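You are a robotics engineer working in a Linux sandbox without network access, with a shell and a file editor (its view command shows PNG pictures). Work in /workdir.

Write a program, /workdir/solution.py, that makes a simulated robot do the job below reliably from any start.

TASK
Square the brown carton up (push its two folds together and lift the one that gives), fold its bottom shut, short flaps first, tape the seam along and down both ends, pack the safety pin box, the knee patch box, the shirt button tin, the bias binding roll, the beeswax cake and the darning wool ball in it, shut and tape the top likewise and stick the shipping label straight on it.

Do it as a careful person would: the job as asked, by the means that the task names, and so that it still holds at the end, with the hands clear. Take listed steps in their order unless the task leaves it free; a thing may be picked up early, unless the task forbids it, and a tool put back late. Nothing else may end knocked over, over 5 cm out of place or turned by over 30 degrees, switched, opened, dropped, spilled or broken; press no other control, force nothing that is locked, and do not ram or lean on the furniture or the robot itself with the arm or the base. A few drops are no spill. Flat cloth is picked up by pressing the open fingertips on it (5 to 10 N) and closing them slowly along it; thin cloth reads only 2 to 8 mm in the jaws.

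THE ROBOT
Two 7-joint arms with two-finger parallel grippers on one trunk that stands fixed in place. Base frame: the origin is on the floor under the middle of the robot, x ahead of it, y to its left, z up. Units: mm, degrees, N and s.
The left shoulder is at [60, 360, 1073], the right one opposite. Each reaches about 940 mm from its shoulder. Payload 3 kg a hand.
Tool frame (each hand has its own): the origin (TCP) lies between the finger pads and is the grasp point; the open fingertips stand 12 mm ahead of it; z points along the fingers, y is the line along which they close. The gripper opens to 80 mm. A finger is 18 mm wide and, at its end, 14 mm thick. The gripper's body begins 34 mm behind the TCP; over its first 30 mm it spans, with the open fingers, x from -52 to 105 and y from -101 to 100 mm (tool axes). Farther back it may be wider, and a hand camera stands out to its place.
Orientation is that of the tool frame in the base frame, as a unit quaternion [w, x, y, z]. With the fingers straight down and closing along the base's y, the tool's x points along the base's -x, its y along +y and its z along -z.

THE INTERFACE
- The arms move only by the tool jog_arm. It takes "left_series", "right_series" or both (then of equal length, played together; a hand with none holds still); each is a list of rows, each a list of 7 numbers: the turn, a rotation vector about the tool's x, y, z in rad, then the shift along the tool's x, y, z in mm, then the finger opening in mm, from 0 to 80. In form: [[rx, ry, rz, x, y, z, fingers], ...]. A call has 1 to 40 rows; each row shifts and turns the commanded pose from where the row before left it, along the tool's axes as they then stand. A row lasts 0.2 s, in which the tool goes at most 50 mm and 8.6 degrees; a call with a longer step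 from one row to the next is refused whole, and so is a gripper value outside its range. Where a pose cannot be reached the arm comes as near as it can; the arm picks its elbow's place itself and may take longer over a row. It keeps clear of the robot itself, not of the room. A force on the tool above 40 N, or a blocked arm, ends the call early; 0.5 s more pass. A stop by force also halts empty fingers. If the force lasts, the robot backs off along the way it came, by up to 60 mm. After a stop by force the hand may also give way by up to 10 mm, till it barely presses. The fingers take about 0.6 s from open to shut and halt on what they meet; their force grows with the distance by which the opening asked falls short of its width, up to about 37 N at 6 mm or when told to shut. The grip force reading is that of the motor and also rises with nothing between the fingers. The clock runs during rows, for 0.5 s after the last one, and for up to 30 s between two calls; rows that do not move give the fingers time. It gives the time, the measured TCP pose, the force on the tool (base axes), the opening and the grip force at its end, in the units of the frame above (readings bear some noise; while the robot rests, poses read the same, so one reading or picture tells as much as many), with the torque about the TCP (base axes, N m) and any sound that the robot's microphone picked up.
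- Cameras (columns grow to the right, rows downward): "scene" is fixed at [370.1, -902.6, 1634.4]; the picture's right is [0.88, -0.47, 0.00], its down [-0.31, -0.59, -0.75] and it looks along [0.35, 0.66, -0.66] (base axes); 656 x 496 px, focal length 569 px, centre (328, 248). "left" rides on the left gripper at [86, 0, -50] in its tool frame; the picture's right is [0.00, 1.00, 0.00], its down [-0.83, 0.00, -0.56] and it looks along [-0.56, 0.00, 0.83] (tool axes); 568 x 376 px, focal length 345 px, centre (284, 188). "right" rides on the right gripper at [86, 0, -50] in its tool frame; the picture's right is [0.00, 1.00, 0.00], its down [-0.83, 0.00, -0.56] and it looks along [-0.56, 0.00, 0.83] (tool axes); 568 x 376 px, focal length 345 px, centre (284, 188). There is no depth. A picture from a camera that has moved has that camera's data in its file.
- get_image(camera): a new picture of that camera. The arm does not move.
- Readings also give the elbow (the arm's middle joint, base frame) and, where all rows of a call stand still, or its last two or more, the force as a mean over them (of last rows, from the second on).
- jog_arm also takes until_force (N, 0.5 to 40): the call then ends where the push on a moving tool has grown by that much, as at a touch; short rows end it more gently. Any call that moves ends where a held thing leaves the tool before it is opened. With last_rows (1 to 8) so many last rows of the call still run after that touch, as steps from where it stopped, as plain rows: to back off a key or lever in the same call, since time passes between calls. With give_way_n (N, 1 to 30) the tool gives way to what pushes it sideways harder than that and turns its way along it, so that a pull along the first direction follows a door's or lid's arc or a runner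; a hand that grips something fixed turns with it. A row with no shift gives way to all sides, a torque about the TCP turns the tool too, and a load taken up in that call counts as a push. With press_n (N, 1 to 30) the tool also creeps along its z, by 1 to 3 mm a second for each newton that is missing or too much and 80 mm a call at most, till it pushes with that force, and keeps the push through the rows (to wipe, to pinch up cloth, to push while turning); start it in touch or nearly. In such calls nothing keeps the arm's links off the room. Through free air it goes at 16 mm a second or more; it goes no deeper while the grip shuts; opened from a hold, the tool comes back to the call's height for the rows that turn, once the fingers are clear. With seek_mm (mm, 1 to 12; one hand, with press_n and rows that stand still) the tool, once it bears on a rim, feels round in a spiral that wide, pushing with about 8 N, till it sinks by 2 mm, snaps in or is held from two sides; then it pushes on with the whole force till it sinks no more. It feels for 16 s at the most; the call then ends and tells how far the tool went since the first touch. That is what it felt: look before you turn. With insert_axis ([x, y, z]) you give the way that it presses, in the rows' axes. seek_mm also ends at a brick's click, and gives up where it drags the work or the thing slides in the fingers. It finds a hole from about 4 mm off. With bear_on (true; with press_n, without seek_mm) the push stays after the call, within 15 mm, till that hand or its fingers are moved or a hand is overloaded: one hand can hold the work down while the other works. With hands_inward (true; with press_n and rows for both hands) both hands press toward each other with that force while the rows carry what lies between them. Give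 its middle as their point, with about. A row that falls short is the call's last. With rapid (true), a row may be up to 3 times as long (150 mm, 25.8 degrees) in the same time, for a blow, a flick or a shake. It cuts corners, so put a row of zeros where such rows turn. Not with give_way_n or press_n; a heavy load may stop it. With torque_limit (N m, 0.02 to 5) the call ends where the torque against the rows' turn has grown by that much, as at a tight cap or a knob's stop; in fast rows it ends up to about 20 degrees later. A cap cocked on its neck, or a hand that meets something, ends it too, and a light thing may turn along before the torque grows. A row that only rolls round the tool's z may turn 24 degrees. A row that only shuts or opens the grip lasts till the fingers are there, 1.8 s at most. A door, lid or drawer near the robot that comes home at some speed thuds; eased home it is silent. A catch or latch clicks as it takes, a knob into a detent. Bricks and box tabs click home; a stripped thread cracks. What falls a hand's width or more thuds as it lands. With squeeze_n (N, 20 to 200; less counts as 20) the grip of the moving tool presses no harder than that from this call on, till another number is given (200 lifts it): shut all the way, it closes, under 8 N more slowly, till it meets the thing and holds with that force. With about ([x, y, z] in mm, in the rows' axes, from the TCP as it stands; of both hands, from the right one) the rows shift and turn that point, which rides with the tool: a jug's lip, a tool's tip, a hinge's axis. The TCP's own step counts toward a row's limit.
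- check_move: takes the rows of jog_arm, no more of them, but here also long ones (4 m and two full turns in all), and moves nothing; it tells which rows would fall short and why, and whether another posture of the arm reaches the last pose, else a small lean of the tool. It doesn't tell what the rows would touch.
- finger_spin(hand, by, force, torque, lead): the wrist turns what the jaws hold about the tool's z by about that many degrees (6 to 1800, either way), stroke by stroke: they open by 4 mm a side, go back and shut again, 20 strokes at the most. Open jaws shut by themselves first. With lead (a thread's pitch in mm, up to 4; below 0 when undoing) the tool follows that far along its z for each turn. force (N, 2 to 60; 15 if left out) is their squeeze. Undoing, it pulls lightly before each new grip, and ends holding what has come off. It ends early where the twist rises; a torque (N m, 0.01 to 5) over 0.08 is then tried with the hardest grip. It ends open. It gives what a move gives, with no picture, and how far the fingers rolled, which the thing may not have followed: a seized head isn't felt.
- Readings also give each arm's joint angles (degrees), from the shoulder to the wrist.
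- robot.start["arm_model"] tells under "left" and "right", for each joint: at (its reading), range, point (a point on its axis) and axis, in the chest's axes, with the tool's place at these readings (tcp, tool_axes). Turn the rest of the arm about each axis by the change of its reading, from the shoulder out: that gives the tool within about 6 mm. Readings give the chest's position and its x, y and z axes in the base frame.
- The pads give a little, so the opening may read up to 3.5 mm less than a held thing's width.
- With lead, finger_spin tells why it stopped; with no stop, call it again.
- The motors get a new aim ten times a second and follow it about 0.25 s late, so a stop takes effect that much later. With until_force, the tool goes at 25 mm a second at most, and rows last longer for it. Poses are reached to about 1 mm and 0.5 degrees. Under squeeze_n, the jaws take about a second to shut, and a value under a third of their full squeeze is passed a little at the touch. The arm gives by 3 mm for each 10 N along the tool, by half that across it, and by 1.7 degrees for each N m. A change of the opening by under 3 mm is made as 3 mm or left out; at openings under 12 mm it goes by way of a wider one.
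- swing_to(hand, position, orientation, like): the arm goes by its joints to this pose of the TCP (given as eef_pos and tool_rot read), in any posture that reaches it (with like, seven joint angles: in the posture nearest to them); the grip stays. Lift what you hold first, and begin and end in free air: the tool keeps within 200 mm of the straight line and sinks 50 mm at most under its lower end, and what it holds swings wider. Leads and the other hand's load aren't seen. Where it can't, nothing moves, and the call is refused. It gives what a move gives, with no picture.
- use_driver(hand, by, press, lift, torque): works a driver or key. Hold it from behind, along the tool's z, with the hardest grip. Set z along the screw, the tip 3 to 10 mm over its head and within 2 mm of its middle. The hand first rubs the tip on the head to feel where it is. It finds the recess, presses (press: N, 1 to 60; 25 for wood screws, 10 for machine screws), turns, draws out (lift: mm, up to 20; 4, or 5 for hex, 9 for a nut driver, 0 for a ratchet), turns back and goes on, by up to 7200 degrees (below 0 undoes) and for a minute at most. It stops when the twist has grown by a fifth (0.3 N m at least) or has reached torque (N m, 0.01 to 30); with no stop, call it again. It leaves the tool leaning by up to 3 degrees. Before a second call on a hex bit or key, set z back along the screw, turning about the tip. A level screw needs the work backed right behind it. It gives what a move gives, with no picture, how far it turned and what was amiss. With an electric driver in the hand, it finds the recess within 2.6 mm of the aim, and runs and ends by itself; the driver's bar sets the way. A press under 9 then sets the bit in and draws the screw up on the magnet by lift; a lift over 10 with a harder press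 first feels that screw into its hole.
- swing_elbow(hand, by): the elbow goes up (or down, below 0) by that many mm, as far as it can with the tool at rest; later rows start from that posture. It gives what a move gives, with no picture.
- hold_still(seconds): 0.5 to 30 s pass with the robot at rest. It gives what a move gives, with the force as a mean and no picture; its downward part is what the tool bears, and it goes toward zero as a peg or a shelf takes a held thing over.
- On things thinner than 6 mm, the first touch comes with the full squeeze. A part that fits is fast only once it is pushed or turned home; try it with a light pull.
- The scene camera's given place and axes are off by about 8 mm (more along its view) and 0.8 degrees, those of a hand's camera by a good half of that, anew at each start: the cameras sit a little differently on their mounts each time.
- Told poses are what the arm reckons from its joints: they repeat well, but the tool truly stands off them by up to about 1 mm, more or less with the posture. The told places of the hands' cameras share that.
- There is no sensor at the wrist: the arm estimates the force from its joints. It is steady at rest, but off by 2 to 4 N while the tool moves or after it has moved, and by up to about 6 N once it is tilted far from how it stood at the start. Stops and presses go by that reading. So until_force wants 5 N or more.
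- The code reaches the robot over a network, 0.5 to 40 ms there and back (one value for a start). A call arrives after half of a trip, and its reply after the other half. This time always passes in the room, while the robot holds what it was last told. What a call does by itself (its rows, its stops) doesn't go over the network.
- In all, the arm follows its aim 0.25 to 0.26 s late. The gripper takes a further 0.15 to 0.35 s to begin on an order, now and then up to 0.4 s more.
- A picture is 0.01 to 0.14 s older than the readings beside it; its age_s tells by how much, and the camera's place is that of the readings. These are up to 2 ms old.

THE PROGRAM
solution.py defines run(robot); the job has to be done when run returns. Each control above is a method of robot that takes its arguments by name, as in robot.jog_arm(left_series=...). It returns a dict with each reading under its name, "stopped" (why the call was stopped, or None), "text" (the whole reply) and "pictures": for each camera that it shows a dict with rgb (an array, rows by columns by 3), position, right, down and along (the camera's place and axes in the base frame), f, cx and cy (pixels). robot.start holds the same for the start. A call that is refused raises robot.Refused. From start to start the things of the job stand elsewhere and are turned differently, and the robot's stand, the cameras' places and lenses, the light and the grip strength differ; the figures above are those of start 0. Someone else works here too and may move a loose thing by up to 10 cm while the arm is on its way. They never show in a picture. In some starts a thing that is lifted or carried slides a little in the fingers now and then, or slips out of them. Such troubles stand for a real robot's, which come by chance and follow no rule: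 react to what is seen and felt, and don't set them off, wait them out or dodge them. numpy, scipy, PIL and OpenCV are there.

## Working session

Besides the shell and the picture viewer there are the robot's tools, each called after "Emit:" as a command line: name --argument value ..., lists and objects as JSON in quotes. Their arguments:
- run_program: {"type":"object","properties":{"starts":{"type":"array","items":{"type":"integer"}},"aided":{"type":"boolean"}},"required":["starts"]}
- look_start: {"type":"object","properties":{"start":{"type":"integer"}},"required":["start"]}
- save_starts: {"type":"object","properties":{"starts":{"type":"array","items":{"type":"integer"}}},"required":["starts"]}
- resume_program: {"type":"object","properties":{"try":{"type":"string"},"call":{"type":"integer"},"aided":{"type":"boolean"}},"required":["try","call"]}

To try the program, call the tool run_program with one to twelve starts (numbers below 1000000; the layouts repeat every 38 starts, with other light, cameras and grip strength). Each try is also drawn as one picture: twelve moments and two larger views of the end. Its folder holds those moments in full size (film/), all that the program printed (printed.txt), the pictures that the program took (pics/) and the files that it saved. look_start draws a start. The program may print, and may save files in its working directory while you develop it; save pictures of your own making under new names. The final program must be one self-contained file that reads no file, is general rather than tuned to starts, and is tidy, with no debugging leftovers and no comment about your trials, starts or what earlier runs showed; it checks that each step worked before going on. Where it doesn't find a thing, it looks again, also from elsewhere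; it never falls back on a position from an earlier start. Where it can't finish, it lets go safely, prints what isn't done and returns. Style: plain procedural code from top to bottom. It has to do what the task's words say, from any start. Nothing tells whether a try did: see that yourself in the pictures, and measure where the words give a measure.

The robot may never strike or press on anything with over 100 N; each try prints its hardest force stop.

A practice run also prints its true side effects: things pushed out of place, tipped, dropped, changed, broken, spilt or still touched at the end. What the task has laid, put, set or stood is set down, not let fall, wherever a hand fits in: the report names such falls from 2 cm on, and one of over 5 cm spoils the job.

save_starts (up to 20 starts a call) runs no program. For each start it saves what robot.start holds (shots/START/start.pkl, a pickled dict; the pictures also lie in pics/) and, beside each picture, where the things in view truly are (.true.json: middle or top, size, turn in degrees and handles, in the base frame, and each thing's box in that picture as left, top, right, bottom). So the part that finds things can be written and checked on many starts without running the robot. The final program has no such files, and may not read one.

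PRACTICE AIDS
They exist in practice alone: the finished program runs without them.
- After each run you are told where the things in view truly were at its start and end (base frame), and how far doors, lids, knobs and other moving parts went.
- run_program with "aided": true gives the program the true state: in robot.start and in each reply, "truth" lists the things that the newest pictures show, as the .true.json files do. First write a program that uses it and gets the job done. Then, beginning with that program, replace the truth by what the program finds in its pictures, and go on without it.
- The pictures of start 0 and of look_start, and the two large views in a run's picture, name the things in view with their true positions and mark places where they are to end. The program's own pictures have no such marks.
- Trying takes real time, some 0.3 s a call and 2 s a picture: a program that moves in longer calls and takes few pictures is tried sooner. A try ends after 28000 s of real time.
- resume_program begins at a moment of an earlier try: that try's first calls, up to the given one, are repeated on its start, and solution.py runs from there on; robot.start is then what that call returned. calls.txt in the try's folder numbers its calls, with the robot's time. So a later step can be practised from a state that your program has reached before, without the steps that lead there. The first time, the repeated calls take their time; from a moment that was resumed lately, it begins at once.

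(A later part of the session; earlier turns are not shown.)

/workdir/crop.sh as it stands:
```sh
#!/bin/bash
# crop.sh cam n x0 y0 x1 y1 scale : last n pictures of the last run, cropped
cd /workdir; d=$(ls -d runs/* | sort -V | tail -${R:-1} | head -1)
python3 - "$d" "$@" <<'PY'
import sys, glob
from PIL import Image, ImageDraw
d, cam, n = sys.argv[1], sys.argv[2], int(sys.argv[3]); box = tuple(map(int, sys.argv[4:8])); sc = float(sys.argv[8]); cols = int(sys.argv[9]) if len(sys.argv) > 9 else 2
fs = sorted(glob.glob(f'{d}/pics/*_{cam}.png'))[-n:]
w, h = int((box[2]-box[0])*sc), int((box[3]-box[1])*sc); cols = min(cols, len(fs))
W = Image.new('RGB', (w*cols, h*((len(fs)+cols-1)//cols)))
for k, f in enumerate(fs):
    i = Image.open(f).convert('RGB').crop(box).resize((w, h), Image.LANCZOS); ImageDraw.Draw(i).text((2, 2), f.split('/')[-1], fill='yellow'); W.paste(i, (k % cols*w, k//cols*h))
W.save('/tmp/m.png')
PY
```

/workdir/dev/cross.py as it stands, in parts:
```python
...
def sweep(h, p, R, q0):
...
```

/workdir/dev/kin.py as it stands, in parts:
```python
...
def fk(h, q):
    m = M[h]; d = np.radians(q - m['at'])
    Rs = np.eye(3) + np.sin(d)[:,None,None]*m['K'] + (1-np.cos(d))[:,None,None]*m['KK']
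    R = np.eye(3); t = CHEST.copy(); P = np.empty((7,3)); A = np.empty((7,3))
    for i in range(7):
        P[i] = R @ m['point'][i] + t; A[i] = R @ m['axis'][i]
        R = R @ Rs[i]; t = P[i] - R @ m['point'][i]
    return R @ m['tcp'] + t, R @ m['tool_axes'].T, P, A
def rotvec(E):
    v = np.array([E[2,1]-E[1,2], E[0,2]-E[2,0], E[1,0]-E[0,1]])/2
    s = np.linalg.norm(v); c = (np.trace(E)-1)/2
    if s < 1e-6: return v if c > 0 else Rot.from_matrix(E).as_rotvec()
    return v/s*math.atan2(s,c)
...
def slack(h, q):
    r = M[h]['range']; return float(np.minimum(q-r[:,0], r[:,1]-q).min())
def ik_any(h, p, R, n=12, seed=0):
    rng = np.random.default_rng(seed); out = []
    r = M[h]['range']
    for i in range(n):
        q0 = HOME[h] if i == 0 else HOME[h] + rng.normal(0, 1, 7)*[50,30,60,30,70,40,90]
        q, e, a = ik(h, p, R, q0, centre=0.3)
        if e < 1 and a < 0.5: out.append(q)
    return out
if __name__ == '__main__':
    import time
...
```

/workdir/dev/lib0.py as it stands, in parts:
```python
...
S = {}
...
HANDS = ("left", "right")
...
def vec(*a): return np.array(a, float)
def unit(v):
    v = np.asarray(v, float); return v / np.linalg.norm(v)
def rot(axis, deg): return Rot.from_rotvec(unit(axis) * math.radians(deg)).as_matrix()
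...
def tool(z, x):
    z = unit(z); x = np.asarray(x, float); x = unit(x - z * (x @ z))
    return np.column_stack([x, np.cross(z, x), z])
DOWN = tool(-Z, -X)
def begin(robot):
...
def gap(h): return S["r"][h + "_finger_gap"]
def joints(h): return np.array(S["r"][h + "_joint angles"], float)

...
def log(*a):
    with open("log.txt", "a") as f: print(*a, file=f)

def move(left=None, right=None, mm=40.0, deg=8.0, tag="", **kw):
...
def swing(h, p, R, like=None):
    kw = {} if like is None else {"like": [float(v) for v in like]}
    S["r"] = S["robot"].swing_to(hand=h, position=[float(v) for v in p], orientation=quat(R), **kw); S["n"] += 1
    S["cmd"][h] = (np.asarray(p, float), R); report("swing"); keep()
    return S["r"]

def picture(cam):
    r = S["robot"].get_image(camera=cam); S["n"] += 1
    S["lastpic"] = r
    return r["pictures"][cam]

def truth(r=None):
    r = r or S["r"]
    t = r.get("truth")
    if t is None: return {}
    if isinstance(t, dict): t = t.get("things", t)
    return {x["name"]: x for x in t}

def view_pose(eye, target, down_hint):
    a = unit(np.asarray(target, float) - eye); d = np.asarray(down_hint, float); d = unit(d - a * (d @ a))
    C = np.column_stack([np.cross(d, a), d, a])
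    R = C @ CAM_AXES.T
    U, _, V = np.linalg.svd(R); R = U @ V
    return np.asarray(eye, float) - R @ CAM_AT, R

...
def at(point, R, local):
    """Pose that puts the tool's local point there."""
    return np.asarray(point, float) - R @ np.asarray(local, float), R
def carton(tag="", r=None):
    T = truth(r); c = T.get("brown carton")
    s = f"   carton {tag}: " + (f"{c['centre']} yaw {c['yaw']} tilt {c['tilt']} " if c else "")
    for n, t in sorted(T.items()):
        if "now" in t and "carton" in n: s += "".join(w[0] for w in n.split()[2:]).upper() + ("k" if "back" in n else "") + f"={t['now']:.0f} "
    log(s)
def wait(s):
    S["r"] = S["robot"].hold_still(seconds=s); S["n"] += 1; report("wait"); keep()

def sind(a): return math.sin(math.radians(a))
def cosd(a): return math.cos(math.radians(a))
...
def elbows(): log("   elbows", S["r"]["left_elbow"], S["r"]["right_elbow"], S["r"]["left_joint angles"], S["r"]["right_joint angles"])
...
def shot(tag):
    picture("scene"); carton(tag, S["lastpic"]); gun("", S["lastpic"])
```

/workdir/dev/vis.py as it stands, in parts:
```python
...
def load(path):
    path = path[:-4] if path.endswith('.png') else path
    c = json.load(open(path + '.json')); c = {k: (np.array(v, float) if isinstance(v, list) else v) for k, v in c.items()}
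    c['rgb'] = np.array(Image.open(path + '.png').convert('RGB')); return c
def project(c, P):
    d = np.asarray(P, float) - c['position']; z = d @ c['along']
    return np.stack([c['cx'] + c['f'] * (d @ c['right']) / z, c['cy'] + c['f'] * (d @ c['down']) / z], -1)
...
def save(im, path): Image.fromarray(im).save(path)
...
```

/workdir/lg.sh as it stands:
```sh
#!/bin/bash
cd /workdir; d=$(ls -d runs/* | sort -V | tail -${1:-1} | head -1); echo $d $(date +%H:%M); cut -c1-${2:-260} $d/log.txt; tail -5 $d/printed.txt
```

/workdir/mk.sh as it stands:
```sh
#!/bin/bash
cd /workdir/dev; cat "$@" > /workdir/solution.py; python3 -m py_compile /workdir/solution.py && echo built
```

```bash
cd /workdir; ./lg.sh 1 220; ./crop.sh left 8 130 30 440 330 1.2 4
```

```text
runs/060_start8 00:47
[263]  t=584 |l 618,560,1149.2 e=1.8/0.4 F=1.1,2.5,0.1 g=40.2 |r 624,151,1174.0 e=2.3/1.1 F=1.7,0.5,-6.4 g=22.0
   elbows [188.2, 487.9, 1345.0] [308.2, -306.0, 1278.0] [-60.6, 20.8, 35.8, 86.7, 23.8, 94.1, 63.6] [-5.9, 45.7, 74.7, 102.2, -139.8, 81.6, -84.5]
[264]  t=590 |l 691,306,1045.8 e=0.3/0.2 F=1.5,2.3,0.4 g=40.2 |r 624,151,1174.6 e=1.9/0.7 F=2.1,-0.3,-6.3 g=22.0
[266]  t=592 |l 691,306,1045.9 e=0.4/0.4 F=1.5,2.5,0.2 g=40.2 |r 624,169,1169.0 e=1.7/0.3 F=2.0,0.6,-6.3 g=22.0
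   carton : [716.0, 26.0, 927.0] yaw -89.0 tilt 90 BBFk=90 BTFk=90 BWk=91 FBF=90 FTF=90 LTF=90 LW=89 RTF=90 RW=89 
[268]  t=594 |l 691,306,1045.9 e=0.4/0.4 F=1.0,2.7,0.2 g=40.2 |r 624,182,1151.9 e=1.8/0.1 F=1.5,-0.2,-6.4 g=22.0
   carton : [716.0, 26.0, 927.0] yaw -89.0 tilt 90 BBFk=90 BTFk=90 BWk=91 FBF=90 FTF=90 LTF=90 LW=89 RTF=90 RW=89 
[270]  t=596 |l 691,306,1045.9 e=0.4/0.4 F=1.1,2.7,0.2 g=40.2 |r 623,194,1136.7 e=1.7/0.1 F=1.6,0.3,-5.6 g=22.0
   carton : [716.0, 26.0, 927.0] yaw -89.0 tilt 90 BBFk=90 BTFk=90 BWk=91 FBF=90 FTF=90 LTF=90 LW=89 RTF=90 RW=89 
[272]  t=597 |l 691,306,1045.9 e=0.5/0.4 F=1.3,3.1,0.1 g=40.2 |r 623,202,1121.7 e=1.5/0.1 F=2.6,0.4,-6.4 g=22.0
   carton : [716.0, 26.0, 927.0] yaw -89.0 tilt 90 BBFk=90 BTFk=90 BWk=91 FBF=90 FTF=90 LTF=90 LW=89 RTF=90 RW=89 
[274]  t=598 |l 691,306,1045.9 e=0.5/0.4 F=1.2,3.2,0.1 g=40.2 |r 623,212,1111.4 e=1.6/0.1 F=2.3,1.0,-6.7 g=22.0
   carton : [716.0, 26.0, 927.0] yaw -89.0 tilt 90 BBFk=90 BTFk=90 BWk=91 FBF=90 FTF=90 LTF=90 LW=89 RTF=90 RW=89 
[276]  t=600 |l 691,306,1045.9 e=0.4/0.4 F=1.2,3.1,-0.1 g=40.2 |r 622,228,1106.9 e=1.3/0.1 F=3.7,0.4,-6.7 g=22.0
   carton : [716.0, 26.0, 927.0] yaw -89.0 tilt 90 BTFk=90 BWk=91 FBF=90 FTF=90 LTF=90 LW=89 RTF=90 RW=89 
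[278] wait t=602 |l 691,306,1045.9 e=0.4/0.4 F=1.2,3.1,-0.1 g=40.2 |r 623,227,1107.0 e=1.4/0.1 F=3.8,-0.1,-6.6 g=22.0
```

View /tmp/m.png

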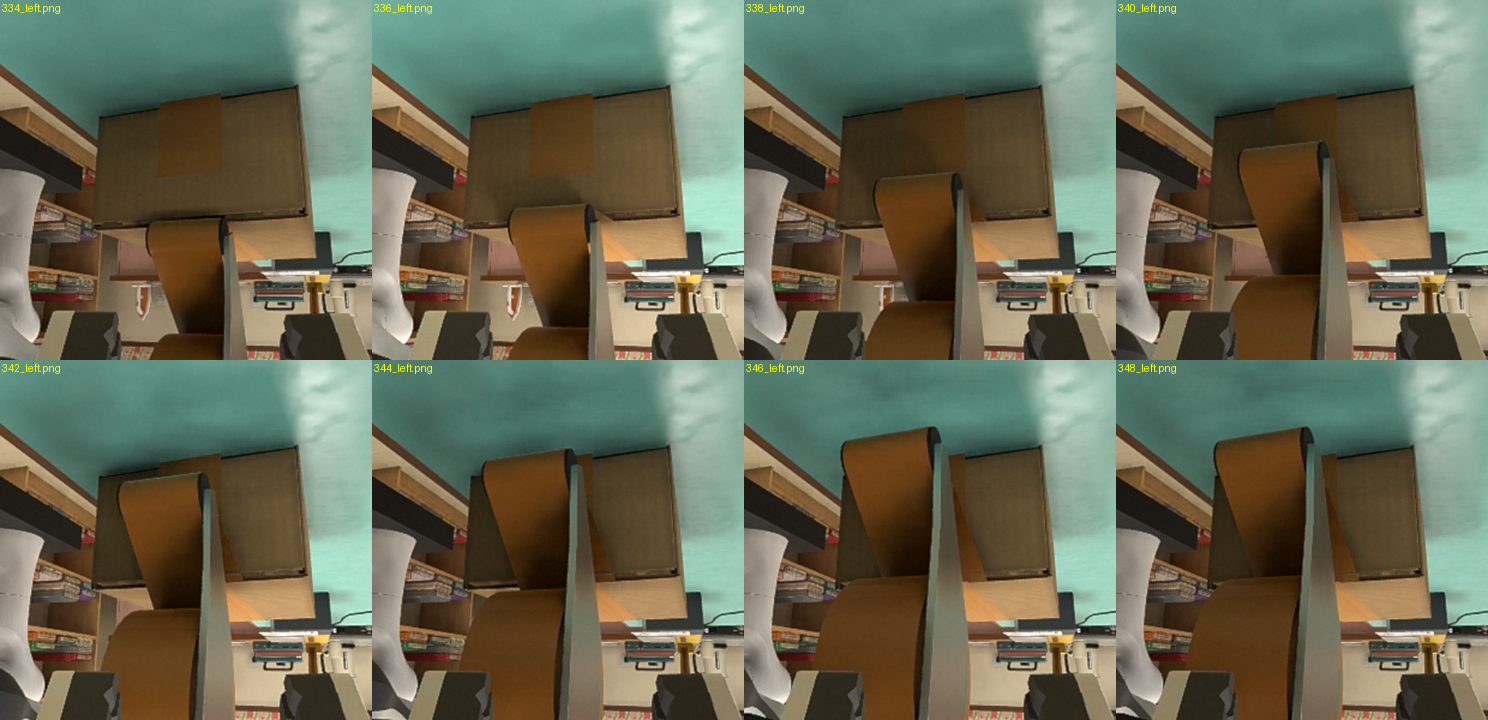

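```bash
cd /workdir; cat > dev/e44.py <<'PYEOF'
RESUME = ("060_start8", 264)
C = vec(639, 25, 971.5); e = rot(Z, .9) @ Y; l = rot(Z, .9) @ X
def go(robot):
    begin(robot)
    B = lambda a, b, h: C + e * a + l * b + Z * (h + 3.5)
    def G(a, h, beta): return at(B(a, 0, h), tool(l, e * cosd(beta) + Z * sind(beta)), vec(-185.5, -31.5, 14.5))
    move(right=[G(113.5 + 15 * sind(t), 14 * cosd(t), 75) for t in (0, 30, 60)] + [G(135, -10, 65), G(146, -55, 55)], mm=4); carton()
    for beta in (62, 68, 74, 80, 86):
        move(right=[G(146, -55, beta)], deg=2); carton()
        if "snap" in S["r"]["text"]: break
    picture("left")
    move(right=[G(165, -55, beta), G(170, 0, 85), G(170, 60, 85)], mm=10); picture("left")
    wait(3); picture("left")
    move(right=[G(0, 80, 85)], mm=20); picture("left")
    move(left=[view_pose(vec(720, 300, 1000), vec(640, 140, 950), Z)]); picture("left")
    move(left=[view_pose(vec(740, 240, 1020), vec(640, 150, 950), Z)]); picture("left")
PYEOF
./mk.sh lib0.py e44.py; grep -n "" runs/060_start8/calls.txt | tail -18 | cut -c1-100 | head -5
```

```text
built
262:262 582.0 s jog_arm
263:263 584.3 s jog_arm
264:264 590.4 s jog_arm
265:265 590.5 s get_image
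266:266 592.2 s jog_arm
```

Emit:
resume_program --try "060_start8" --call 264 --aided true

```text
start 8: the program ran to its end; ended at 616 s after 17 calls; force stops 0; side effects: kit gun is still touched; picture: runs/061_start8/film.png
truly, at the start (base frame, mm): brown carton middle [655.0, 56.0, 882.0], turned -54.0 degrees; safety pin box middle [681.0, 374.0, 896.0], turned -27.0 degrees; brown carton inside top [623.0, 33.0, 958.0], turned -54.0 degrees; knee patch box middle [760.0, 327.0, 898.0], turned -35.0 degrees; shirt button tin middle [839.0, 280.0, 897.0], turned -27.0 degrees; bias binding roll middle [728.0, 453.0, 899.0], turned -35.0 degrees; beeswax cake middle [807.0, 406.0, 896.0], turned -27.0 degrees; darning wool ball middle [886.0, 359.0, 901.0], turned -35.0 degrees; shipping label middle [669.0, -505.0, 955.0], turned -89.0 degrees; brown carton back bottom flap middle [675.0, -115.0, 891.0], turned to 0.0 degrees (shut 90.0, open 0.0); brown carton front bottom flap middle [587.0, 7.0, 882.0], turned to 0.0 degrees (shut 90.0, open 0.0); brown carton left bottom flap middle [570.0, 37.0, 888.0], turned to 0.0 degrees (shut 90.0, open 0.0); brown carton back wall middle [743.0, -65.0, 891.0], turned to 178.0 degrees (shut 90.0, open 0.0); brown carton left wall middle [635.0, 84.0, 888.0], turned to 2.0 degrees (shut 90.0, open 0.0); teal tape gun middle [729.0, -338.0, 909.0], turned 7.0 degrees; brown carton back top flap middle [811.0, -16.0, 891.0], turned to 0.0 degrees (shut 90.0, open 0.0)
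truly, at the end (base frame, mm): brown carton middle [717.0, -3.0, 927.0], turned -89.0 degrees; bias binding roll middle [677.0, -4.0, 945.0], turned -42.0 degrees; shipping label middle [669.0, -505.0, 955.0], turned -89.0 degrees; teal tape gun middle [640.0, -11.0, 1200.0], turned -90.0 degrees; brown carton left wall middle [638.0, 107.0, 928.0], turned to 89.1 degrees (shut 90.0, open 0.0); brown carton left top flap middle [640.0, 69.0, 970.0], turned to 89.7 degrees (shut 90.0, open 0.0); brown carton front top flap middle [679.0, -3.0, 973.0], turned to 90.0 degrees (shut 90.0, open 0.0); brown carton back top flap middle [602.0, -7.0, 974.0], turned to 90.0 degrees (shut 90.0, open 0.0); brown carton back wall middle [563.0, -7.0, 928.0], turned to 90.9 degrees (shut 90.0, open 0.0); brown carton right top flap middle [641.0, -79.0, 970.0], turned to 89.7 degrees (shut 90.0, open 0.0); order tray middle [784.0, 367.0, 887.0], turned -31.0 degrees; brown carton right wall middle [642.0, -117.0, 928.0], turned to 89.1 degrees (shut 90.0, open 0.0); paste dauber middle [1100.0, 220.0, 909.0], turned 90.0 degrees
truly, parts that move: brown carton back bottom flap turns from 90 (shut) to 0 (open) degrees: 0 at the start, 0 to 89.7 on the way, 89.7 at the end; brown carton front bottom flap turns from 90 (shut) to 0 (open) degrees: 0 at the start, 0 to 89.7 on the way, 89.7 at the end; brown carton left bottom flap turns from 90 (shut) to 0 (open) degrees: 0 at the start, 0 to 89.7 on the way, 89.7 at the end; brown carton back wall turns from 90 (shut) to 0 (open) degrees: 178 at the start, 90.9 to 178 on the way, 90.9 at the end; brown carton left wall turns from 90 (shut) to 0 (open) degrees: 2 at the start, 2 to 89.1 on the way, 89.1 at the end; brown carton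 back top flap turns from 90 (shut) to 0 (open) degrees: 0 at the start, 0 to 90 on the way, 90 at the end; brown carton left top flap turns from 90 (shut) to 0 (open) degrees: 89.7 at the start, 89.7 to 89.7 on the way, 89.7 at the end; gummed tape dispenser lever turns from 0 (shut) to 65 (open) degrees: -0 at the start, -0 to -0 on the way, -0 at the end
```

```bash
cd /workdir; ./lg.sh 1 220; ./crop.sh left 6 100 30 470 330 1.3 3
```

```text
runs/061_start8 00:49
[265]  t=598 |l 691,306,1045.8 e=0.4/0.4 F=1.6,1.9,0.3 g=40.2 |r 622,252,1089.4 e=1.8/0.4 F=2.4,0.7,-6.9 g=22.0
   carton : [716.0, 26.0, 927.0] yaw -89.0 tilt 90 BTFk=90 BWk=91 FTF=90 LTF=90 LW=89 RTF=90 RW=89 
[266]  t=600 |l 691,306,1045.8 e=0.4/0.4 F=1.5,1.9,0.1 g=40.2 |r 623,230,1098.1 e=1.5/0.3 F=3.4,0.3,-6.6 g=22.0
   carton : [716.0, 26.0, 927.0] yaw -89.0 tilt 90 BTFk=90 BWk=91 FTF=90 LTF=90 LW=89 RTF=90 RW=89 
[267]  t=601 |l 691,306,1045.8 e=0.4/0.4 F=1.8,2.1,0.1 g=40.2 |r 623,211,1103.9 e=1.5/0.3 F=2.9,1.6,-7.8 g=22.0
   carton : [716.0, 26.0, 927.0] yaw -89.0 tilt 90 BTFk=90 BWk=91 FTF=90 LTF=90 LW=89 RTF=90 RW=89 
[268]  t=602 |l 691,306,1045.8 e=0.4/0.4 F=1.7,2.1,0.0 g=40.2 |r 624,192,1107.9 e=2.0/0.2 F=1.8,3.5,-3.8 g=22.0
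   carton : [716.0, 25.0, 927.0] yaw -89.0 tilt 90 BTFk=90 BWk=91 FTF=90 LTF=90 LW=89 RTF=90 RW=89 
[269]  t=603 |l 691,306,1045.8 e=0.4/0.4 F=1.8,2.1,-0.1 g=40.2 |r 623,173,1109.2 e=1.4/0.3 F=1.8,3.2,-2.1 g=22.0
   carton : [717.0, 14.0, 927.0] yaw -89.0 tilt 90 BTFk=90 BWk=91 FTF=90 LTF=90 LW=89 RTF=90 RW=89 
[270]  t=604 |l 691,306,1045.9 e=0.4/0.4 F=1.5,1.8,-0.1 g=40.2 |r 623,152,1107.7 e=0.7/0.1 F=1.6,2.9,-2.9 g=22.0
   carton : [717.0, -3.0, 928.0] yaw -89.0 tilt 90 BTFk=90 BWk=91 FTF=90 LTF=90 LW=89 RTF=90 RW=89 
[272]  t=608 |l 691,306,1045.7 e=0.3/0.4 F=1.4,2.6,0.5 g=40.2 |r 624,180,1223.0 e=2.0/0.4 F=2.3,-0.9,-7.7 g=22.0 <heard: snap>
[274] wait t=611 |l 691,306,1045.8 e=0.3/0.4 F=1.4,2.6,0.6 g=40.2 |r 624,180,1222.7 e=1.7/0.3 F=2.0,-0.7,-7.6 g=22.0
[276]  t=614 |l 691,306,1045.7 e=0.6/0.4 F=1.0,2.5,0.4 g=40.2 |r 626,9,1243.3 e=1.3/0.3 F=2.3,1.8,-6.7 g=22.0
[278]  t=615 |l 677,212,1017.0 e=1.2/0.8 F=0.7,2.9,-0.3 g=40.2 |r 626,9,1243.2 e=1.3/0.2 F=1.6,1.8,-6.7 g=22.0
[280]  t=616 |l 666,173,1016.3 e=0.6/0.3 F=0.0,1.6,-0.1 g=40.2 |r 626,9,1243.2 e=1.3/0.2 F=0.7,1.6,-7.1 g=22.0
```

View /tmp/m.png

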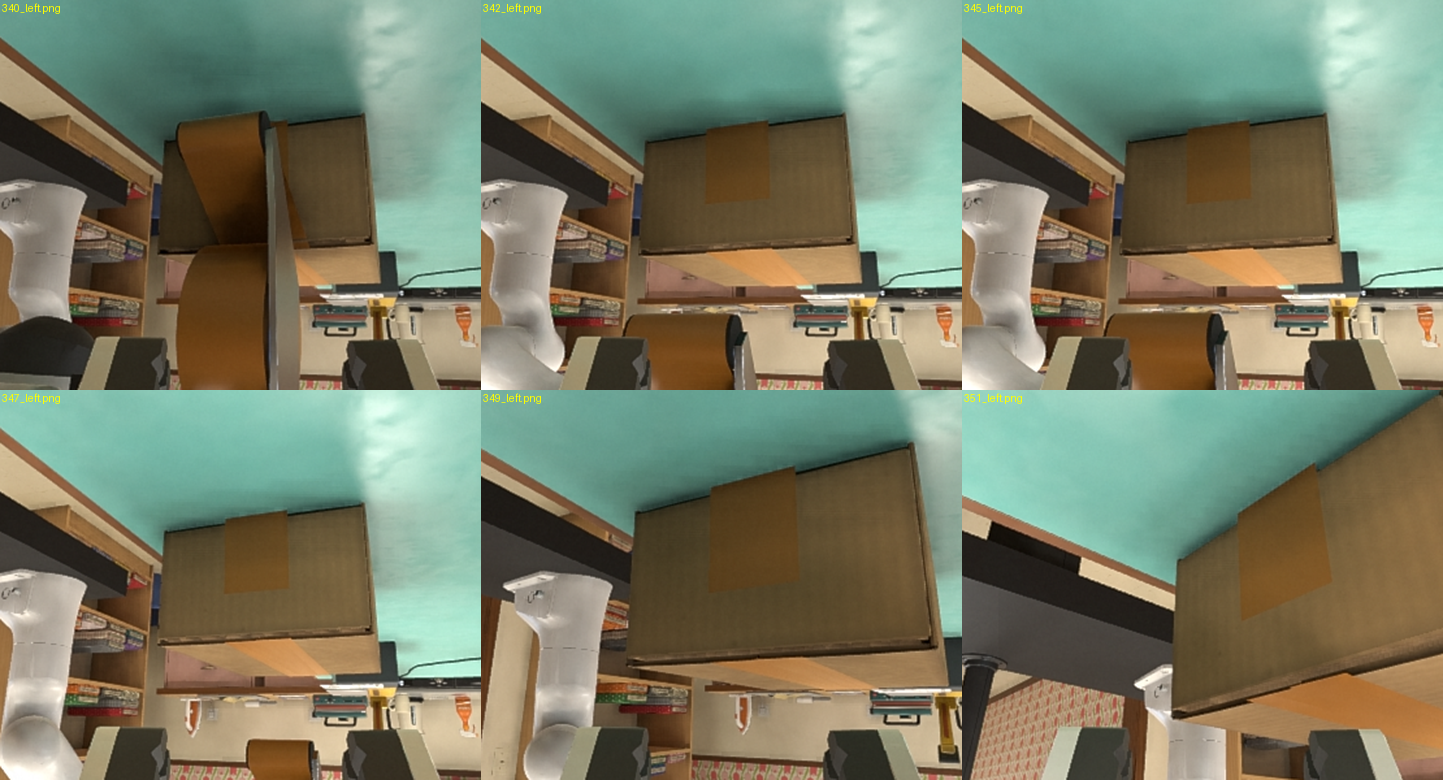

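```bash
cd /workdir/dev; cat > caps.py <<'PYEOF'
from kin import *
exec(open('/workdir/dev/lib0.py').read())
def caps(h, q, gun=False):
    t, T, P, A = fk(h, q); L = lambda *v: t + T @ vec(*v)
    S_, E, W = P[1], P[3], P[5]
    up = A[2] * np.sign(A[2] @ (E - S_)); fo = A[4] * np.sign(A[4] @ (W - E)); s = A[5]
    E = E - A[3] * ((E - S_) @ A[3]); W = P[4] + fo * ((W - P[4]) @ fo); S_ = vec(60, 360 if h == 'left' else -360, 1073)
    out = {'upper': (S_, S_ + up * 250, 62), 'upper2': (S_ + up * 250, E, 58), 'elbow': (E - A[3] * 55, E + A[3] * 55, 58), 'fore0': (E, W - fo * 310, 58), 'fore1': (W - fo * 310, W - fo * 220, 57),
           'fore2': (W - fo * 210 + s * 45, W - fo * 50 + s * 85, 32), 'wrist': (W - s * 10, W + s * 75, 52), 'link6': (W, L(0, 0, -207), 48),
           'link7': (L(0, 0, -245), L(0, 0, -135), 45), 'body': (L(0, -75, -68), L(0, 75, -68), 33), 'cam': (L(20, 0, -85), L(90, 0, -65), 24), 'fing': (L(0, -40, -10), L(0, 40, -10), 18)}
    if gun: out.update(handle=(L(95, 0, 14), L(-180, -30, 14), 22), roll=(L(-80, 26, 14), L(-80, 26, 15), 58))
    return out
_s = np.linspace(0, 1, 12)[:, None]
def pts(c):
    return np.concatenate([a + (b - a) * _s for a, b, r in c.values()]), np.repeat([r for a, b, r in c.values()], 12), np.repeat(list(c), 12)
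def clear(A, B, name=False):
    p, r, n = pts(A); q, s, m = pts(B)
    D = np.linalg.norm(p[:, None] - q[None], axis=2) - r[:, None] - s[None]
    i, j = np.unravel_index(D.argmin(), D.shape)
    return (round(D[i, j]), str(n[i]), str(m[j])) if name else D[i, j]
if __name__ == '__main__':
    import vis, glob
    for run, ns in (('030', (93, 95, 96, 97, 98)), ('031', (104, 105)), ('058', range(264, 280)), ('041', (149,))):
        st = pickle.load(open(f'../runs/{run}_start8/states.pkl', 'rb'))
        for n in ns:
            if n in st:
                r = pickle.loads(st[n])[2]; q = {h: np.array(r[h + '_joint angles']) for h in HANDS}
                print(run, n, clear(caps('left', q['left']), caps('right', q['right'], run != '041'), True), r['right_ft_force'], 'leant' in r['text'], 'meet' in r['text'])
    st = pickle.load(open(f'../runs/058_start8/states.pkl', 'rb')); r = pickle.loads(st[max(st)])[2]
    c = vis.load(sorted(glob.glob('../runs/058_start8/pics/*_scene.png'))[-1]); im = cv2.resize(c['rgb'], None, fx=2, fy=2); ov = im.copy()
    for h, col in (('left', (255, 0, 0)), ('right', (0, 0, 255))):
        p, rr, n = pts(caps(h, np.array(r[h + '_joint angles']), h == 'right'))
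        for x, k in zip(p[::2], rr[::2]):
            d = (x - c['position']) @ c['along']; u = vis.project(c, x) * 2
            cv2.circle(ov, (int(u[0]), int(u[1])), int(2 * k * c['f'] / d), col, 1)
    vis.save((im * .5 + ov * .5).astype(np.uint8)[:800, :900], '/tmp/m.png')
PYEOF
python3 caps.py
```

```text
030 93 (39, 'cam', 'roll') [0.4, 2.9, -5.2] False False
030 95 (17, 'cam', 'roll') [-0.3, 3.5, -6.9] False False
030 96 (-1, 'cam', 'roll') [0.3, 3.3, -6.6] False False
030 97 (-4, 'cam', 'roll') [-0.6, 12.1, -2.9] False False
030 98 (-4, 'cam', 'roll') [-1.8, 22.1, 2.0] False False
031 104 (7, 'cam', 'roll') [0.6, 5.3, -6.8] False False
031 105 (-7, 'cam', 'roll') [1.0, 5.6, -6.5] False False
058 265 (24, 'fore1', 'fore1') [0.9, 1.3, -3.9] False False
058 266 (23, 'fore1', 'fore1') [1.1, 0.4, -3.6] False False
058 267 (31, 'cam', 'roll') [1.6, 0.5, -6.2] False False
058 268 (28, 'cam', 'roll') [2.0, 2.0, -6.3] False False
058 269 (28, 'cam', 'roll') [2.6, 4.1, -5.4] False False
058 270 (26, 'cam', 'roll') [1.8, 4.3, -6.1] False False
058 271 (25, 'cam', 'roll') [1.7, 2.0, -6.0] False False
058 273 (13, 'cam', 'roll') [1.4, 5.0, -6.6] False False
058 274 (1, 'cam', 'roll') [1.7, 0.7, -7.5] False False
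058 275 (-10, 'cam', 'roll') [2.7, 5.4, -7.8] False False
058 276 (-12, 'cam', 'roll') [0.2, 21.5, 0.8] True False
058 277 (-10, 'cam', 'roll') [0.7, 3.5, -7.2] True False
041 149 (5, 'body', 'wrist') [-0.1, -0.8, 2.7] False True
```

View /tmp/m.png

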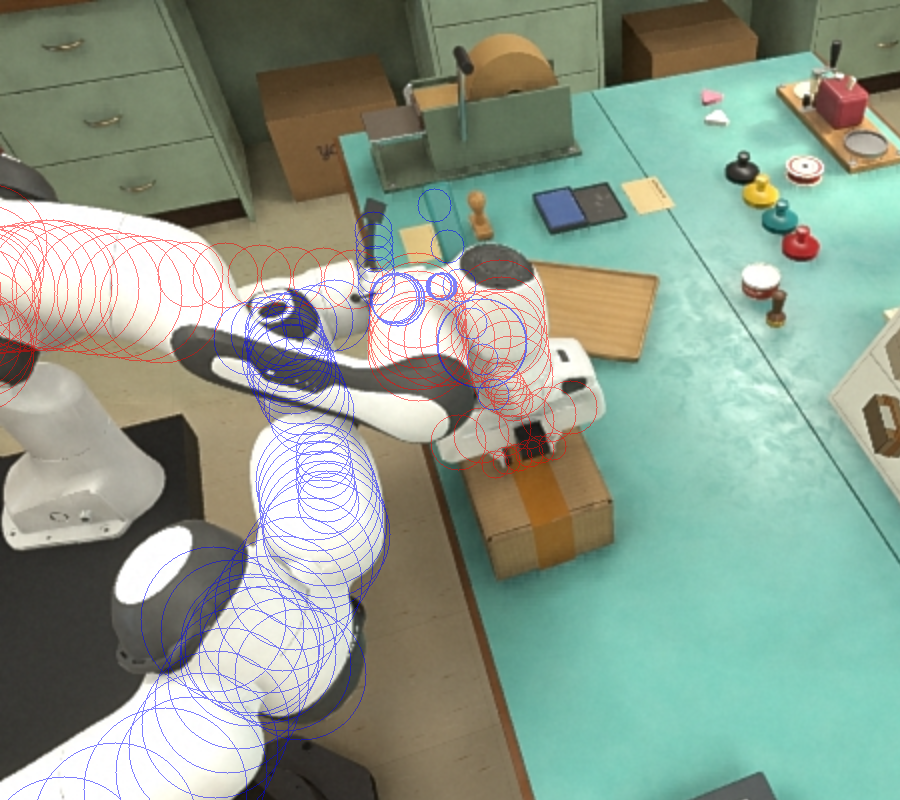

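```bash
cd /workdir/dev; sed -i 's/; s = A\[5\]/; s = -A[5]/' caps.py; sed -i "s/caps('right', q\['right'\], run != '041')/caps('right', q['right'])/" caps.py; python3 caps.py
```

```text
030 93 (4, 'fore1', 'wrist') [0.4, 2.9, -5.2] False False
030 95 (-24, 'fore1', 'wrist') [-0.3, 3.5, -6.9] False False
030 96 (-42, 'fore1', 'wrist') [0.3, 3.3, -6.6] False False
030 97 (-46, 'fore1', 'wrist') [-0.6, 12.1, -2.9] False False
030 98 (-47, 'fore2', 'wrist') [-1.8, 22.1, 2.0] False False
031 104 (-26, 'fore1', 'wrist') [0.6, 5.3, -6.8] False False
031 105 (-38, 'fore1', 'wrist') [1.0, 5.6, -6.5] False False
058 265 (7, 'fore1', 'fore2') [0.9, 1.3, -3.9] False False
058 266 (4, 'fore1', 'fore2') [1.1, 0.4, -3.6] False False
058 267 (-3, 'fore2', 'fore2') [1.6, 0.5, -6.2] False False
058 268 (-3, 'fore2', 'fore2') [2.0, 2.0, -6.3] False False
058 269 (-4, 'fore2', 'fore2') [2.6, 4.1, -5.4] False False
058 270 (-3, 'fore2', 'fore2') [1.8, 4.3, -6.1] False False
058 271 (10, 'fore2', 'fore1') [1.7, 2.0, -6.0] False False
058 273 (2, 'fore2', 'fore2') [1.4, 5.0, -6.6] False False
058 274 (-4, 'fore2', 'fore2') [1.7, 0.7, -7.5] False False
058 275 (-12, 'fore2', 'fore2') [2.7, 5.4, -7.8] False False
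058 276 (-20, 'fore2', 'fore2') [0.2, 21.5, 0.8] True False
058 277 (-19, 'fore2', 'fore2') [0.7, 3.5, -7.2] True False
041 149 (61, 'body', 'wrist') [-0.1, -0.8, 2.7] False True
```

View /tmp/m.png

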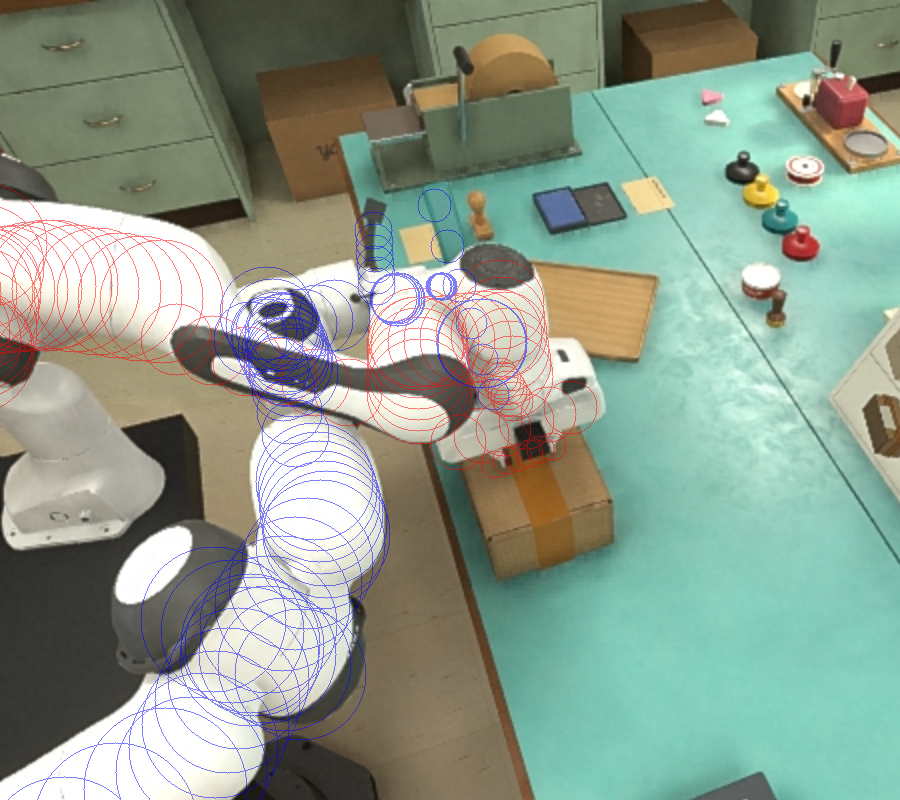

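```bash
cd /workdir/dev; cat > cross2.py <<'PYEOF'
from caps import *
import cross
def fam(h, p, R, gun=False, step=3):
    qs = [q for q in ik_any(h, p, R, n=6) if q[5] > 0]
    if not qs: return []
    F = cross.sweep(h, p, R, qs[0])[::step]
    return [(q, caps(h, q, gun)) for q in F if slack(h, q) > 8]
top = 1049
for C in ((640, 20), (600, 20), (670, -115), (600, -115)):
  for th in (0, -10):
    e = rot(Z, th) @ Y; l = rot(Z, th) @ X; c = vec(*C, top)
    G = lambda a, h, beta: at(c + e*a + Z*h, tool(l, e*cosd(beta) + Z*sind(beta)), vec(-185.5, -31.5, 14.5))
    for beta, h in ((15, 0), (48, -45)):
        RS = fam('right', *G(126, h, beta), True)
        if not RS: print(C, th, beta, 'right no ik'); continue
        s = f'{C} th {th} beta {beta}: '
        for a, t in ((-40, 0), (-80, 0), (-80, 20), (-80, 35)):
            R = rot(e, -t) @ tool(-Z, e); LS = fam('left', *at(c + e*a, R, (0, 0, 12)), step=4)
            if not LS: s += ' none'; continue
            D = np.array([[clear(x[1], y[1]) for y in LS] for x in RS]); i, j = np.unravel_index(D.argmax(), D.shape)
            up = int(np.argmax([y[1]['upper2'][1][2] for y in LS]))
            s += f' [{a},{t}] {D.max():.0f}/{D[:,up].max():.0f}'
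            if (a, t) == (-80, 20): s += f" R{RS[i][1]['upper2'][1].round(0)} L{LS[j][1]['upper2'][1].round(0)} {clear(RS[i][1], LS[j][1], True)[1:]}"
        print(s)
PYEOF
time python3 cross2.py
```

```text
(640, 20) th 0 beta 15:  [-40,0] 64/57 [-80,0] 59/59 [-80,20] 83/67 R[ 137.  -43. 1091.] L[ 152.  158. 1313.] ('fore2', 'fore1') [-80,35] 68/59
(640, 20) th 0 beta 48:  [-40,0] 22/22 [-80,0] 32/18 [-80,20] 45/37 R[  82.  -35. 1093.] L[ 152.  158. 1313.] ('fore2', 'fore1') [-80,35] 37/9
(640, 20) -10 15 right no ik
(640, 20) th -10 beta 48:  [-40,0] 22/22 [-80,0] 55/35 [-80,20] 64/48 R[ 142.  -44. 1088.] L[ 124.  139. 1305.] ('roll', 'cam') [-80,35] 53/15
(600, 20) th 0 beta 15:  [-40,0] 64/64 [-80,0] 83/82 [-80,20] 96/75 R[  91.  -35. 1081.] L[ 114.  156. 1323.] ('fore2', 'fore1') [-80,35] 80/61
(600, 20) th 0 beta 48:  [-40,0] 22/22 [-80,0] 48/38 [-80,20] 56/44 R[  43.  -34. 1083.] L[ 114.  156. 1323.] ('fore2', 'fore1') [-80,35] 56/4
(600, 20) -10 15 right no ik
(600, 20) th -10 beta 48:  [-40,0] 22/22 [-80,0] 55/41 [-80,20] 57/38 R[  93.  -37. 1106.] L[  90.  147. 1319.] ('fore2', 'fore1') [-80,35] 40/4
(670, -115) th 0 beta 15:  none none [-80,20] 40/16 R[ 163. -135. 1286.] L[ 233.   86. 1115.] ('fore1', 'fore1') [-80,35] 49/30
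(670, -115) th 0 beta 48:  none none [-80,20] 57/25 R[ 111. -134. 1304.] L[ 233.   86. 1115.] ('wrist', 'fore1') [-80,35] 69/15
(670, -115) th -10 beta 15:  none none [-80,20] 41/32 R[ 137.  -43. 1085.] L[ 240.  151. 1248.] ('fore1', 'elbow') [-80,35] 52/39
(670, -115) th -10 beta 48:  none none [-80,20] 35/13 R[ 252. -235. 1306.] L[ 192.   67. 1130.] ('fore1', 'fore1') [-80,35] 69/20
(600, -115) th 0 beta 15:  [-40,0] 40/35 [-80,0] 6/-20 [-80,20] 56/41 R[ 115. -146. 1313.] L[ 138.   45. 1105.] ('fore1', 'fore1') [-80,35] 82/45
(600, -115) th 0 beta 48:  [-40,0] 22/22 [-80,0] -11/-15 [-80,20] 64/46 R[ 151. -241. 1363.] L[ 138.   45. 1105.] ('roll', 'cam') [-80,35] 69/17
(600, -115) th -10 beta 15:  [-40,0] 36/33 [-80,0] 25/-1 [-80,20] 67/50 R[  63.  -34. 1088.] L[ 172.  146. 1293.] ('fore2', 'elbow') [-80,35] 63/46
(600, -115) th -10 beta 48:  [-40,0] 22/3 [-80,0] 42/-16 [-80,20] 64/17 R[ 181. -218. 1341.] L[ 115.   39. 1103.] ('roll', 'cam') [-80,35] 69/0
real	0m21.414s
user	0m17.846s
sys	0m3.528s
```

```bash
cd /workdir; cat > dev/lib1.py <<'PYEOF'
import sys; sys.path.insert(0, "/workdir/dev")
import kin
def swivel(h, q):
    t, T, P, A = kin.fk(h, q); s = vec(60, 360 if h == "left" else -360, 1073); w = P[5]; d = unit(w - s)
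    up = unit(Z - d * d[2]); inn = np.cross(up, d) * (1 if h == "right" else -1); el = P[3] - s
    return math.degrees(math.atan2(el @ inn, el @ up))
def posture(h, p, R, q, psi):
    q = np.array(q, float)
    for i in range(200):
        t, T, P, A = kin.fk(h, q); s0 = swivel(h, q)
        e = np.r_[(p - t) / 300, kin.rotvec(R @ T.T), math.radians(psi - s0)]
        if np.linalg.norm(e) < 1e-3: break
        J = np.vstack([np.cross(A, t - P).T / 300, A.T, [(swivel(h, q + d * .1) - s0) / .1 for d in np.eye(7)]])
        dq = np.linalg.solve(J.T @ J + 1e-3 * np.eye(7), J.T @ e); q += np.degrees(dq) * min(1, .15 / np.abs(dq).max())
    return q
def set_elbow(h, psi, step=30):
    p, R = S["cmd"][h]; q = joints(h); s0 = swivel(h, q); n = max(1, math.ceil(abs(psi - s0) / step))
    for k in range(1, n + 1):
        q = posture(h, p, R, q, s0 + (psi - s0) * k / n); swing(h, p, R, q)
        log("   wanted", q.round(0), "got", joints(h), round(swivel(h, joints(h))))
PYEOF
cat > dev/e45.py <<'PYEOF'
RESUME = ("055_start8", 262)
C = vec(639, 25, 971.5); e = rot(Z, .9) @ Y; l = rot(Z, .9) @ X
def go(robot):
    begin(robot)
    B = lambda a, b, h: C + e * a + l * b + Z * (h + 3.5)
    def G(a, h, beta): return at(B(a, 0, h), tool(l, e * cosd(beta) + Z * sind(beta)), vec(-185.5, -31.5, 14.5))
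    move(right=[G(100, 25, 30)], deg=4); elbows(); log(swivel("right", joints("right")), swivel("left", joints("left")))
    set_elbow("right", 80, 20)
    move(right=[G(108, 11, 10)], deg=4); elbows()
    R = rot(e, -20) @ tool(-Z, e); R1 = rot(Y, -25) @ tool(-Z, e)
    move(left=[(vec(580, 500, 1250), R1, 80)]); set_elbow("left", 15)
    move(left=[(vec(600, 300, 1250), R1), (vec(620, 60, 1220), R1), at(B(-80, 0, 120), R, (0, 0, 12)), at(B(-80, 0, 25), R, (0, 0, 12))]); elbows(); log(swivel("right", joints("right")), swivel("left", joints("left")))
    picture("scene")
PYEOF
sed -i 's/R = rot(e, -20) @ tool(-Z, e); R1 = rot(Y, -25) @ tool(-Z, e)/R = lean(l, 20, -1); R1 = lean(X, 25, -1)/; s/R1, 80)\])/R1, 20)])/' dev/e45.py
cat >> dev/e45.py <<'PYEOF'
    move(left=[at(B(-80, 0, -8), R, (-9, 0, 12))], mm=4, until_force=9); carton("anchored")
    move(right=[G(113.5 - 1 + 13 * sind(t), -1 + 12 * cosd(t), 20) for t in (0, 30, 60, 90)], mm=4); carton()
    for a in (124, 122, 120): move(right=[G(a, -3, 20)])
    move(right=[G(a, -52, 20)], mm=4); shot("down"); elbows()
    for beta in (36, 42, 48, 54):
        move(right=[G(a, -52, beta)], deg=2)
        if "snap" in S["r"]["text"]: break
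    picture("scene")
    move(right=[G(140, -52, 40), G(145, 0, 20)], mm=8); carton()
    move(left=[at(B(-80, 0, 120), R, (0, 0, 12)), (vec(620, 60, 1220), R1), (vec(600, 300, 1250), R1), (vec(580, 500, 1250), R1)])
    move(right=[G(140, 50, 20), G(0, 70, 45), G(-230, 60, 85)]); elbows()
    move(left=[(vec(690, 450, 1150), DOWN), view_pose(vec(700, 330, 1020), vec(640, 140, 950), Z)]); picture("left")
    set_elbow("right", -20); elbows()
    c = vec(732, -340, 0); gx = rot(Z, 7) @ X; gy = np.cross(Z, gx)
    Rg = tool(-Z, -gx); Q = c - gx * 45 - gy * 18 + Z * 923.5
    move(right=[(Q + Z * 260, Rg)], deg=6); elbows()
    move(right=[(Q + Z * 20, Rg)], mm=25)
    move(right=[(Q, Rg)], mm=5); shot("down")
    move(right=[(None, None, 50)] * 3 + [(Q + Z * 130, Rg)]); shot("laid")
    L = vec(669, -505, 955)
    move(right=[view_pose(L + vec(-120, 0, 200), L, -X)]); picture("right"); elbows()
    move(right=[view_pose(L + vec(-170, 120, 90), L - X * 30, Z)]); picture("right"); elbows()
    log(truth(S["lastpic"]).get("label feeder"), truth(S["lastpic"]).get("shipping label"))
PYEOF
./mk.sh lib0.py lib1.py e45.py
```

```text
built
```

Emit:
resume_program --try "055_start8" --call 262 --aided true

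```text
start 8: the program ran to its end; ended at 664 s after 41 calls; force stops 0; side effects: none; picture: runs/062_start8/film.png
truly, at the start (base frame, mm): brown carton middle [655.0, 56.0, 882.0], turned -54.0 degrees; safety pin box middle [681.0, 374.0, 896.0], turned -27.0 degrees; brown carton inside top [623.0, 33.0, 958.0], turned -54.0 degrees; knee patch box middle [760.0, 327.0, 898.0], turned -35.0 degrees; shirt button tin middle [839.0, 280.0, 897.0], turned -27.0 degrees; bias binding roll middle [728.0, 453.0, 899.0], turned -35.0 degrees; beeswax cake middle [807.0, 406.0, 896.0], turned -27.0 degrees; darning wool ball middle [886.0, 359.0, 901.0], turned -35.0 degrees; shipping label middle [669.0, -505.0, 955.0], turned -89.0 degrees; brown carton back bottom flap middle [675.0, -115.0, 891.0], turned to 0.0 degrees (shut 90.0, open 0.0); brown carton front bottom flap middle [587.0, 7.0, 882.0], turned to 0.0 degrees (shut 90.0, open 0.0); brown carton left bottom flap middle [570.0, 37.0, 888.0], turned to 0.0 degrees (shut 90.0, open 0.0); brown carton back wall middle [743.0, -65.0, 891.0], turned to 178.0 degrees (shut 90.0, open 0.0); brown carton left wall middle [635.0, 84.0, 888.0], turned to 2.0 degrees (shut 90.0, open 0.0); teal tape gun middle [729.0, -338.0, 909.0], turned 7.0 degrees; brown carton back top flap middle [811.0, -16.0, 891.0], turned to 0.0 degrees (shut 90.0, open 0.0)
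truly, at the end (base frame, mm): brown carton middle [717.0, 20.0, 927.0], turned -89.0 degrees; shipping label middle [669.0, -505.0, 955.0], turned -89.0 degrees; brown carton left wall middle [639.0, 130.0, 928.0], turned to 89.1 degrees (shut 90.0, open 0.0); brown carton left top flap middle [641.0, 92.0, 970.0], turned to 89.7 degrees (shut 90.0, open 0.0); label feeder middle [694.0, -505.0, 917.0], turned -89.0 degrees; brown carton left bottom flap middle [640.0, 92.0, 886.0], turned to 89.7 degrees (shut 90.0, open 0.0); brown carton front top flap middle [679.0, 19.0, 973.0], turned to 90.0 degrees (shut 90.0, open 0.0); order tray middle [784.0, 367.0, 887.0], turned -31.0 degrees; brown carton back top flap middle [602.0, 17.0, 974.0], turned to 90.0 degrees (shut 90.0, open 0.0); teal tape gun middle [733.0, -340.0, 909.0], turned 7.0 degrees; brown carton front bottom flap middle [679.0, 19.0, 882.0], turned to 89.7 degrees (shut 90.0, open 0.0); brown carton back wall middle [564.0, 16.0, 928.0], turned to 90.9 degrees (shut 90.0, open 0.0); brown carton back bottom flap middle [602.0, 17.0, 882.0], turned to 89.7 degrees (shut 90.0, open 0.0); button packet middle [610.0, -670.0, 883.0], turned -90.0 degrees; brown carton right top flap middle [641.0, -56.0, 970.0], turned to 89.7 degrees (shut 90.0, open 0.0); brown carton right wall middle [641.0, -94.0, 928.0], turned to 89.1 degrees (shut 90.0, open 0.0)
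truly, parts that move: brown carton back bottom flap turns from 90 (shut) to 0 (open) degrees: 0 at the start, 0 to 89.7 on the way, 89.7 at the end; brown carton front bottom flap turns from 90 (shut) to 0 (open) degrees: 0 at the start, 0 to 89.7 on the way, 89.7 at the end; brown carton left bottom flap turns from 90 (shut) to 0 (open) degrees: 0 at the start, 0 to 89.7 on the way, 89.7 at the end; brown carton back wall turns from 90 (shut) to 0 (open) degrees: 178 at the start, 90.9 to 178 on the way, 90.9 at the end; brown carton left wall turns from 90 (shut) to 0 (open) degrees: 2 at the start, 2 to 89.1 on the way, 89.1 at the end; brown carton back top flap turns from 90 (shut) to 0 (open) degrees: 0 at the start, 0 to 90 on the way, 90 at the end; brown carton left top flap turns from 90 (shut) to 0 (open) degrees: 89.7 at the start, 89.7 to 89.7 on the way, 89.7 at the end; gummed tape dispenser lever turns from 0 (shut) to 65 (open) degrees: -0 at the start, -0 to -0 on the way, -0 at the end
```

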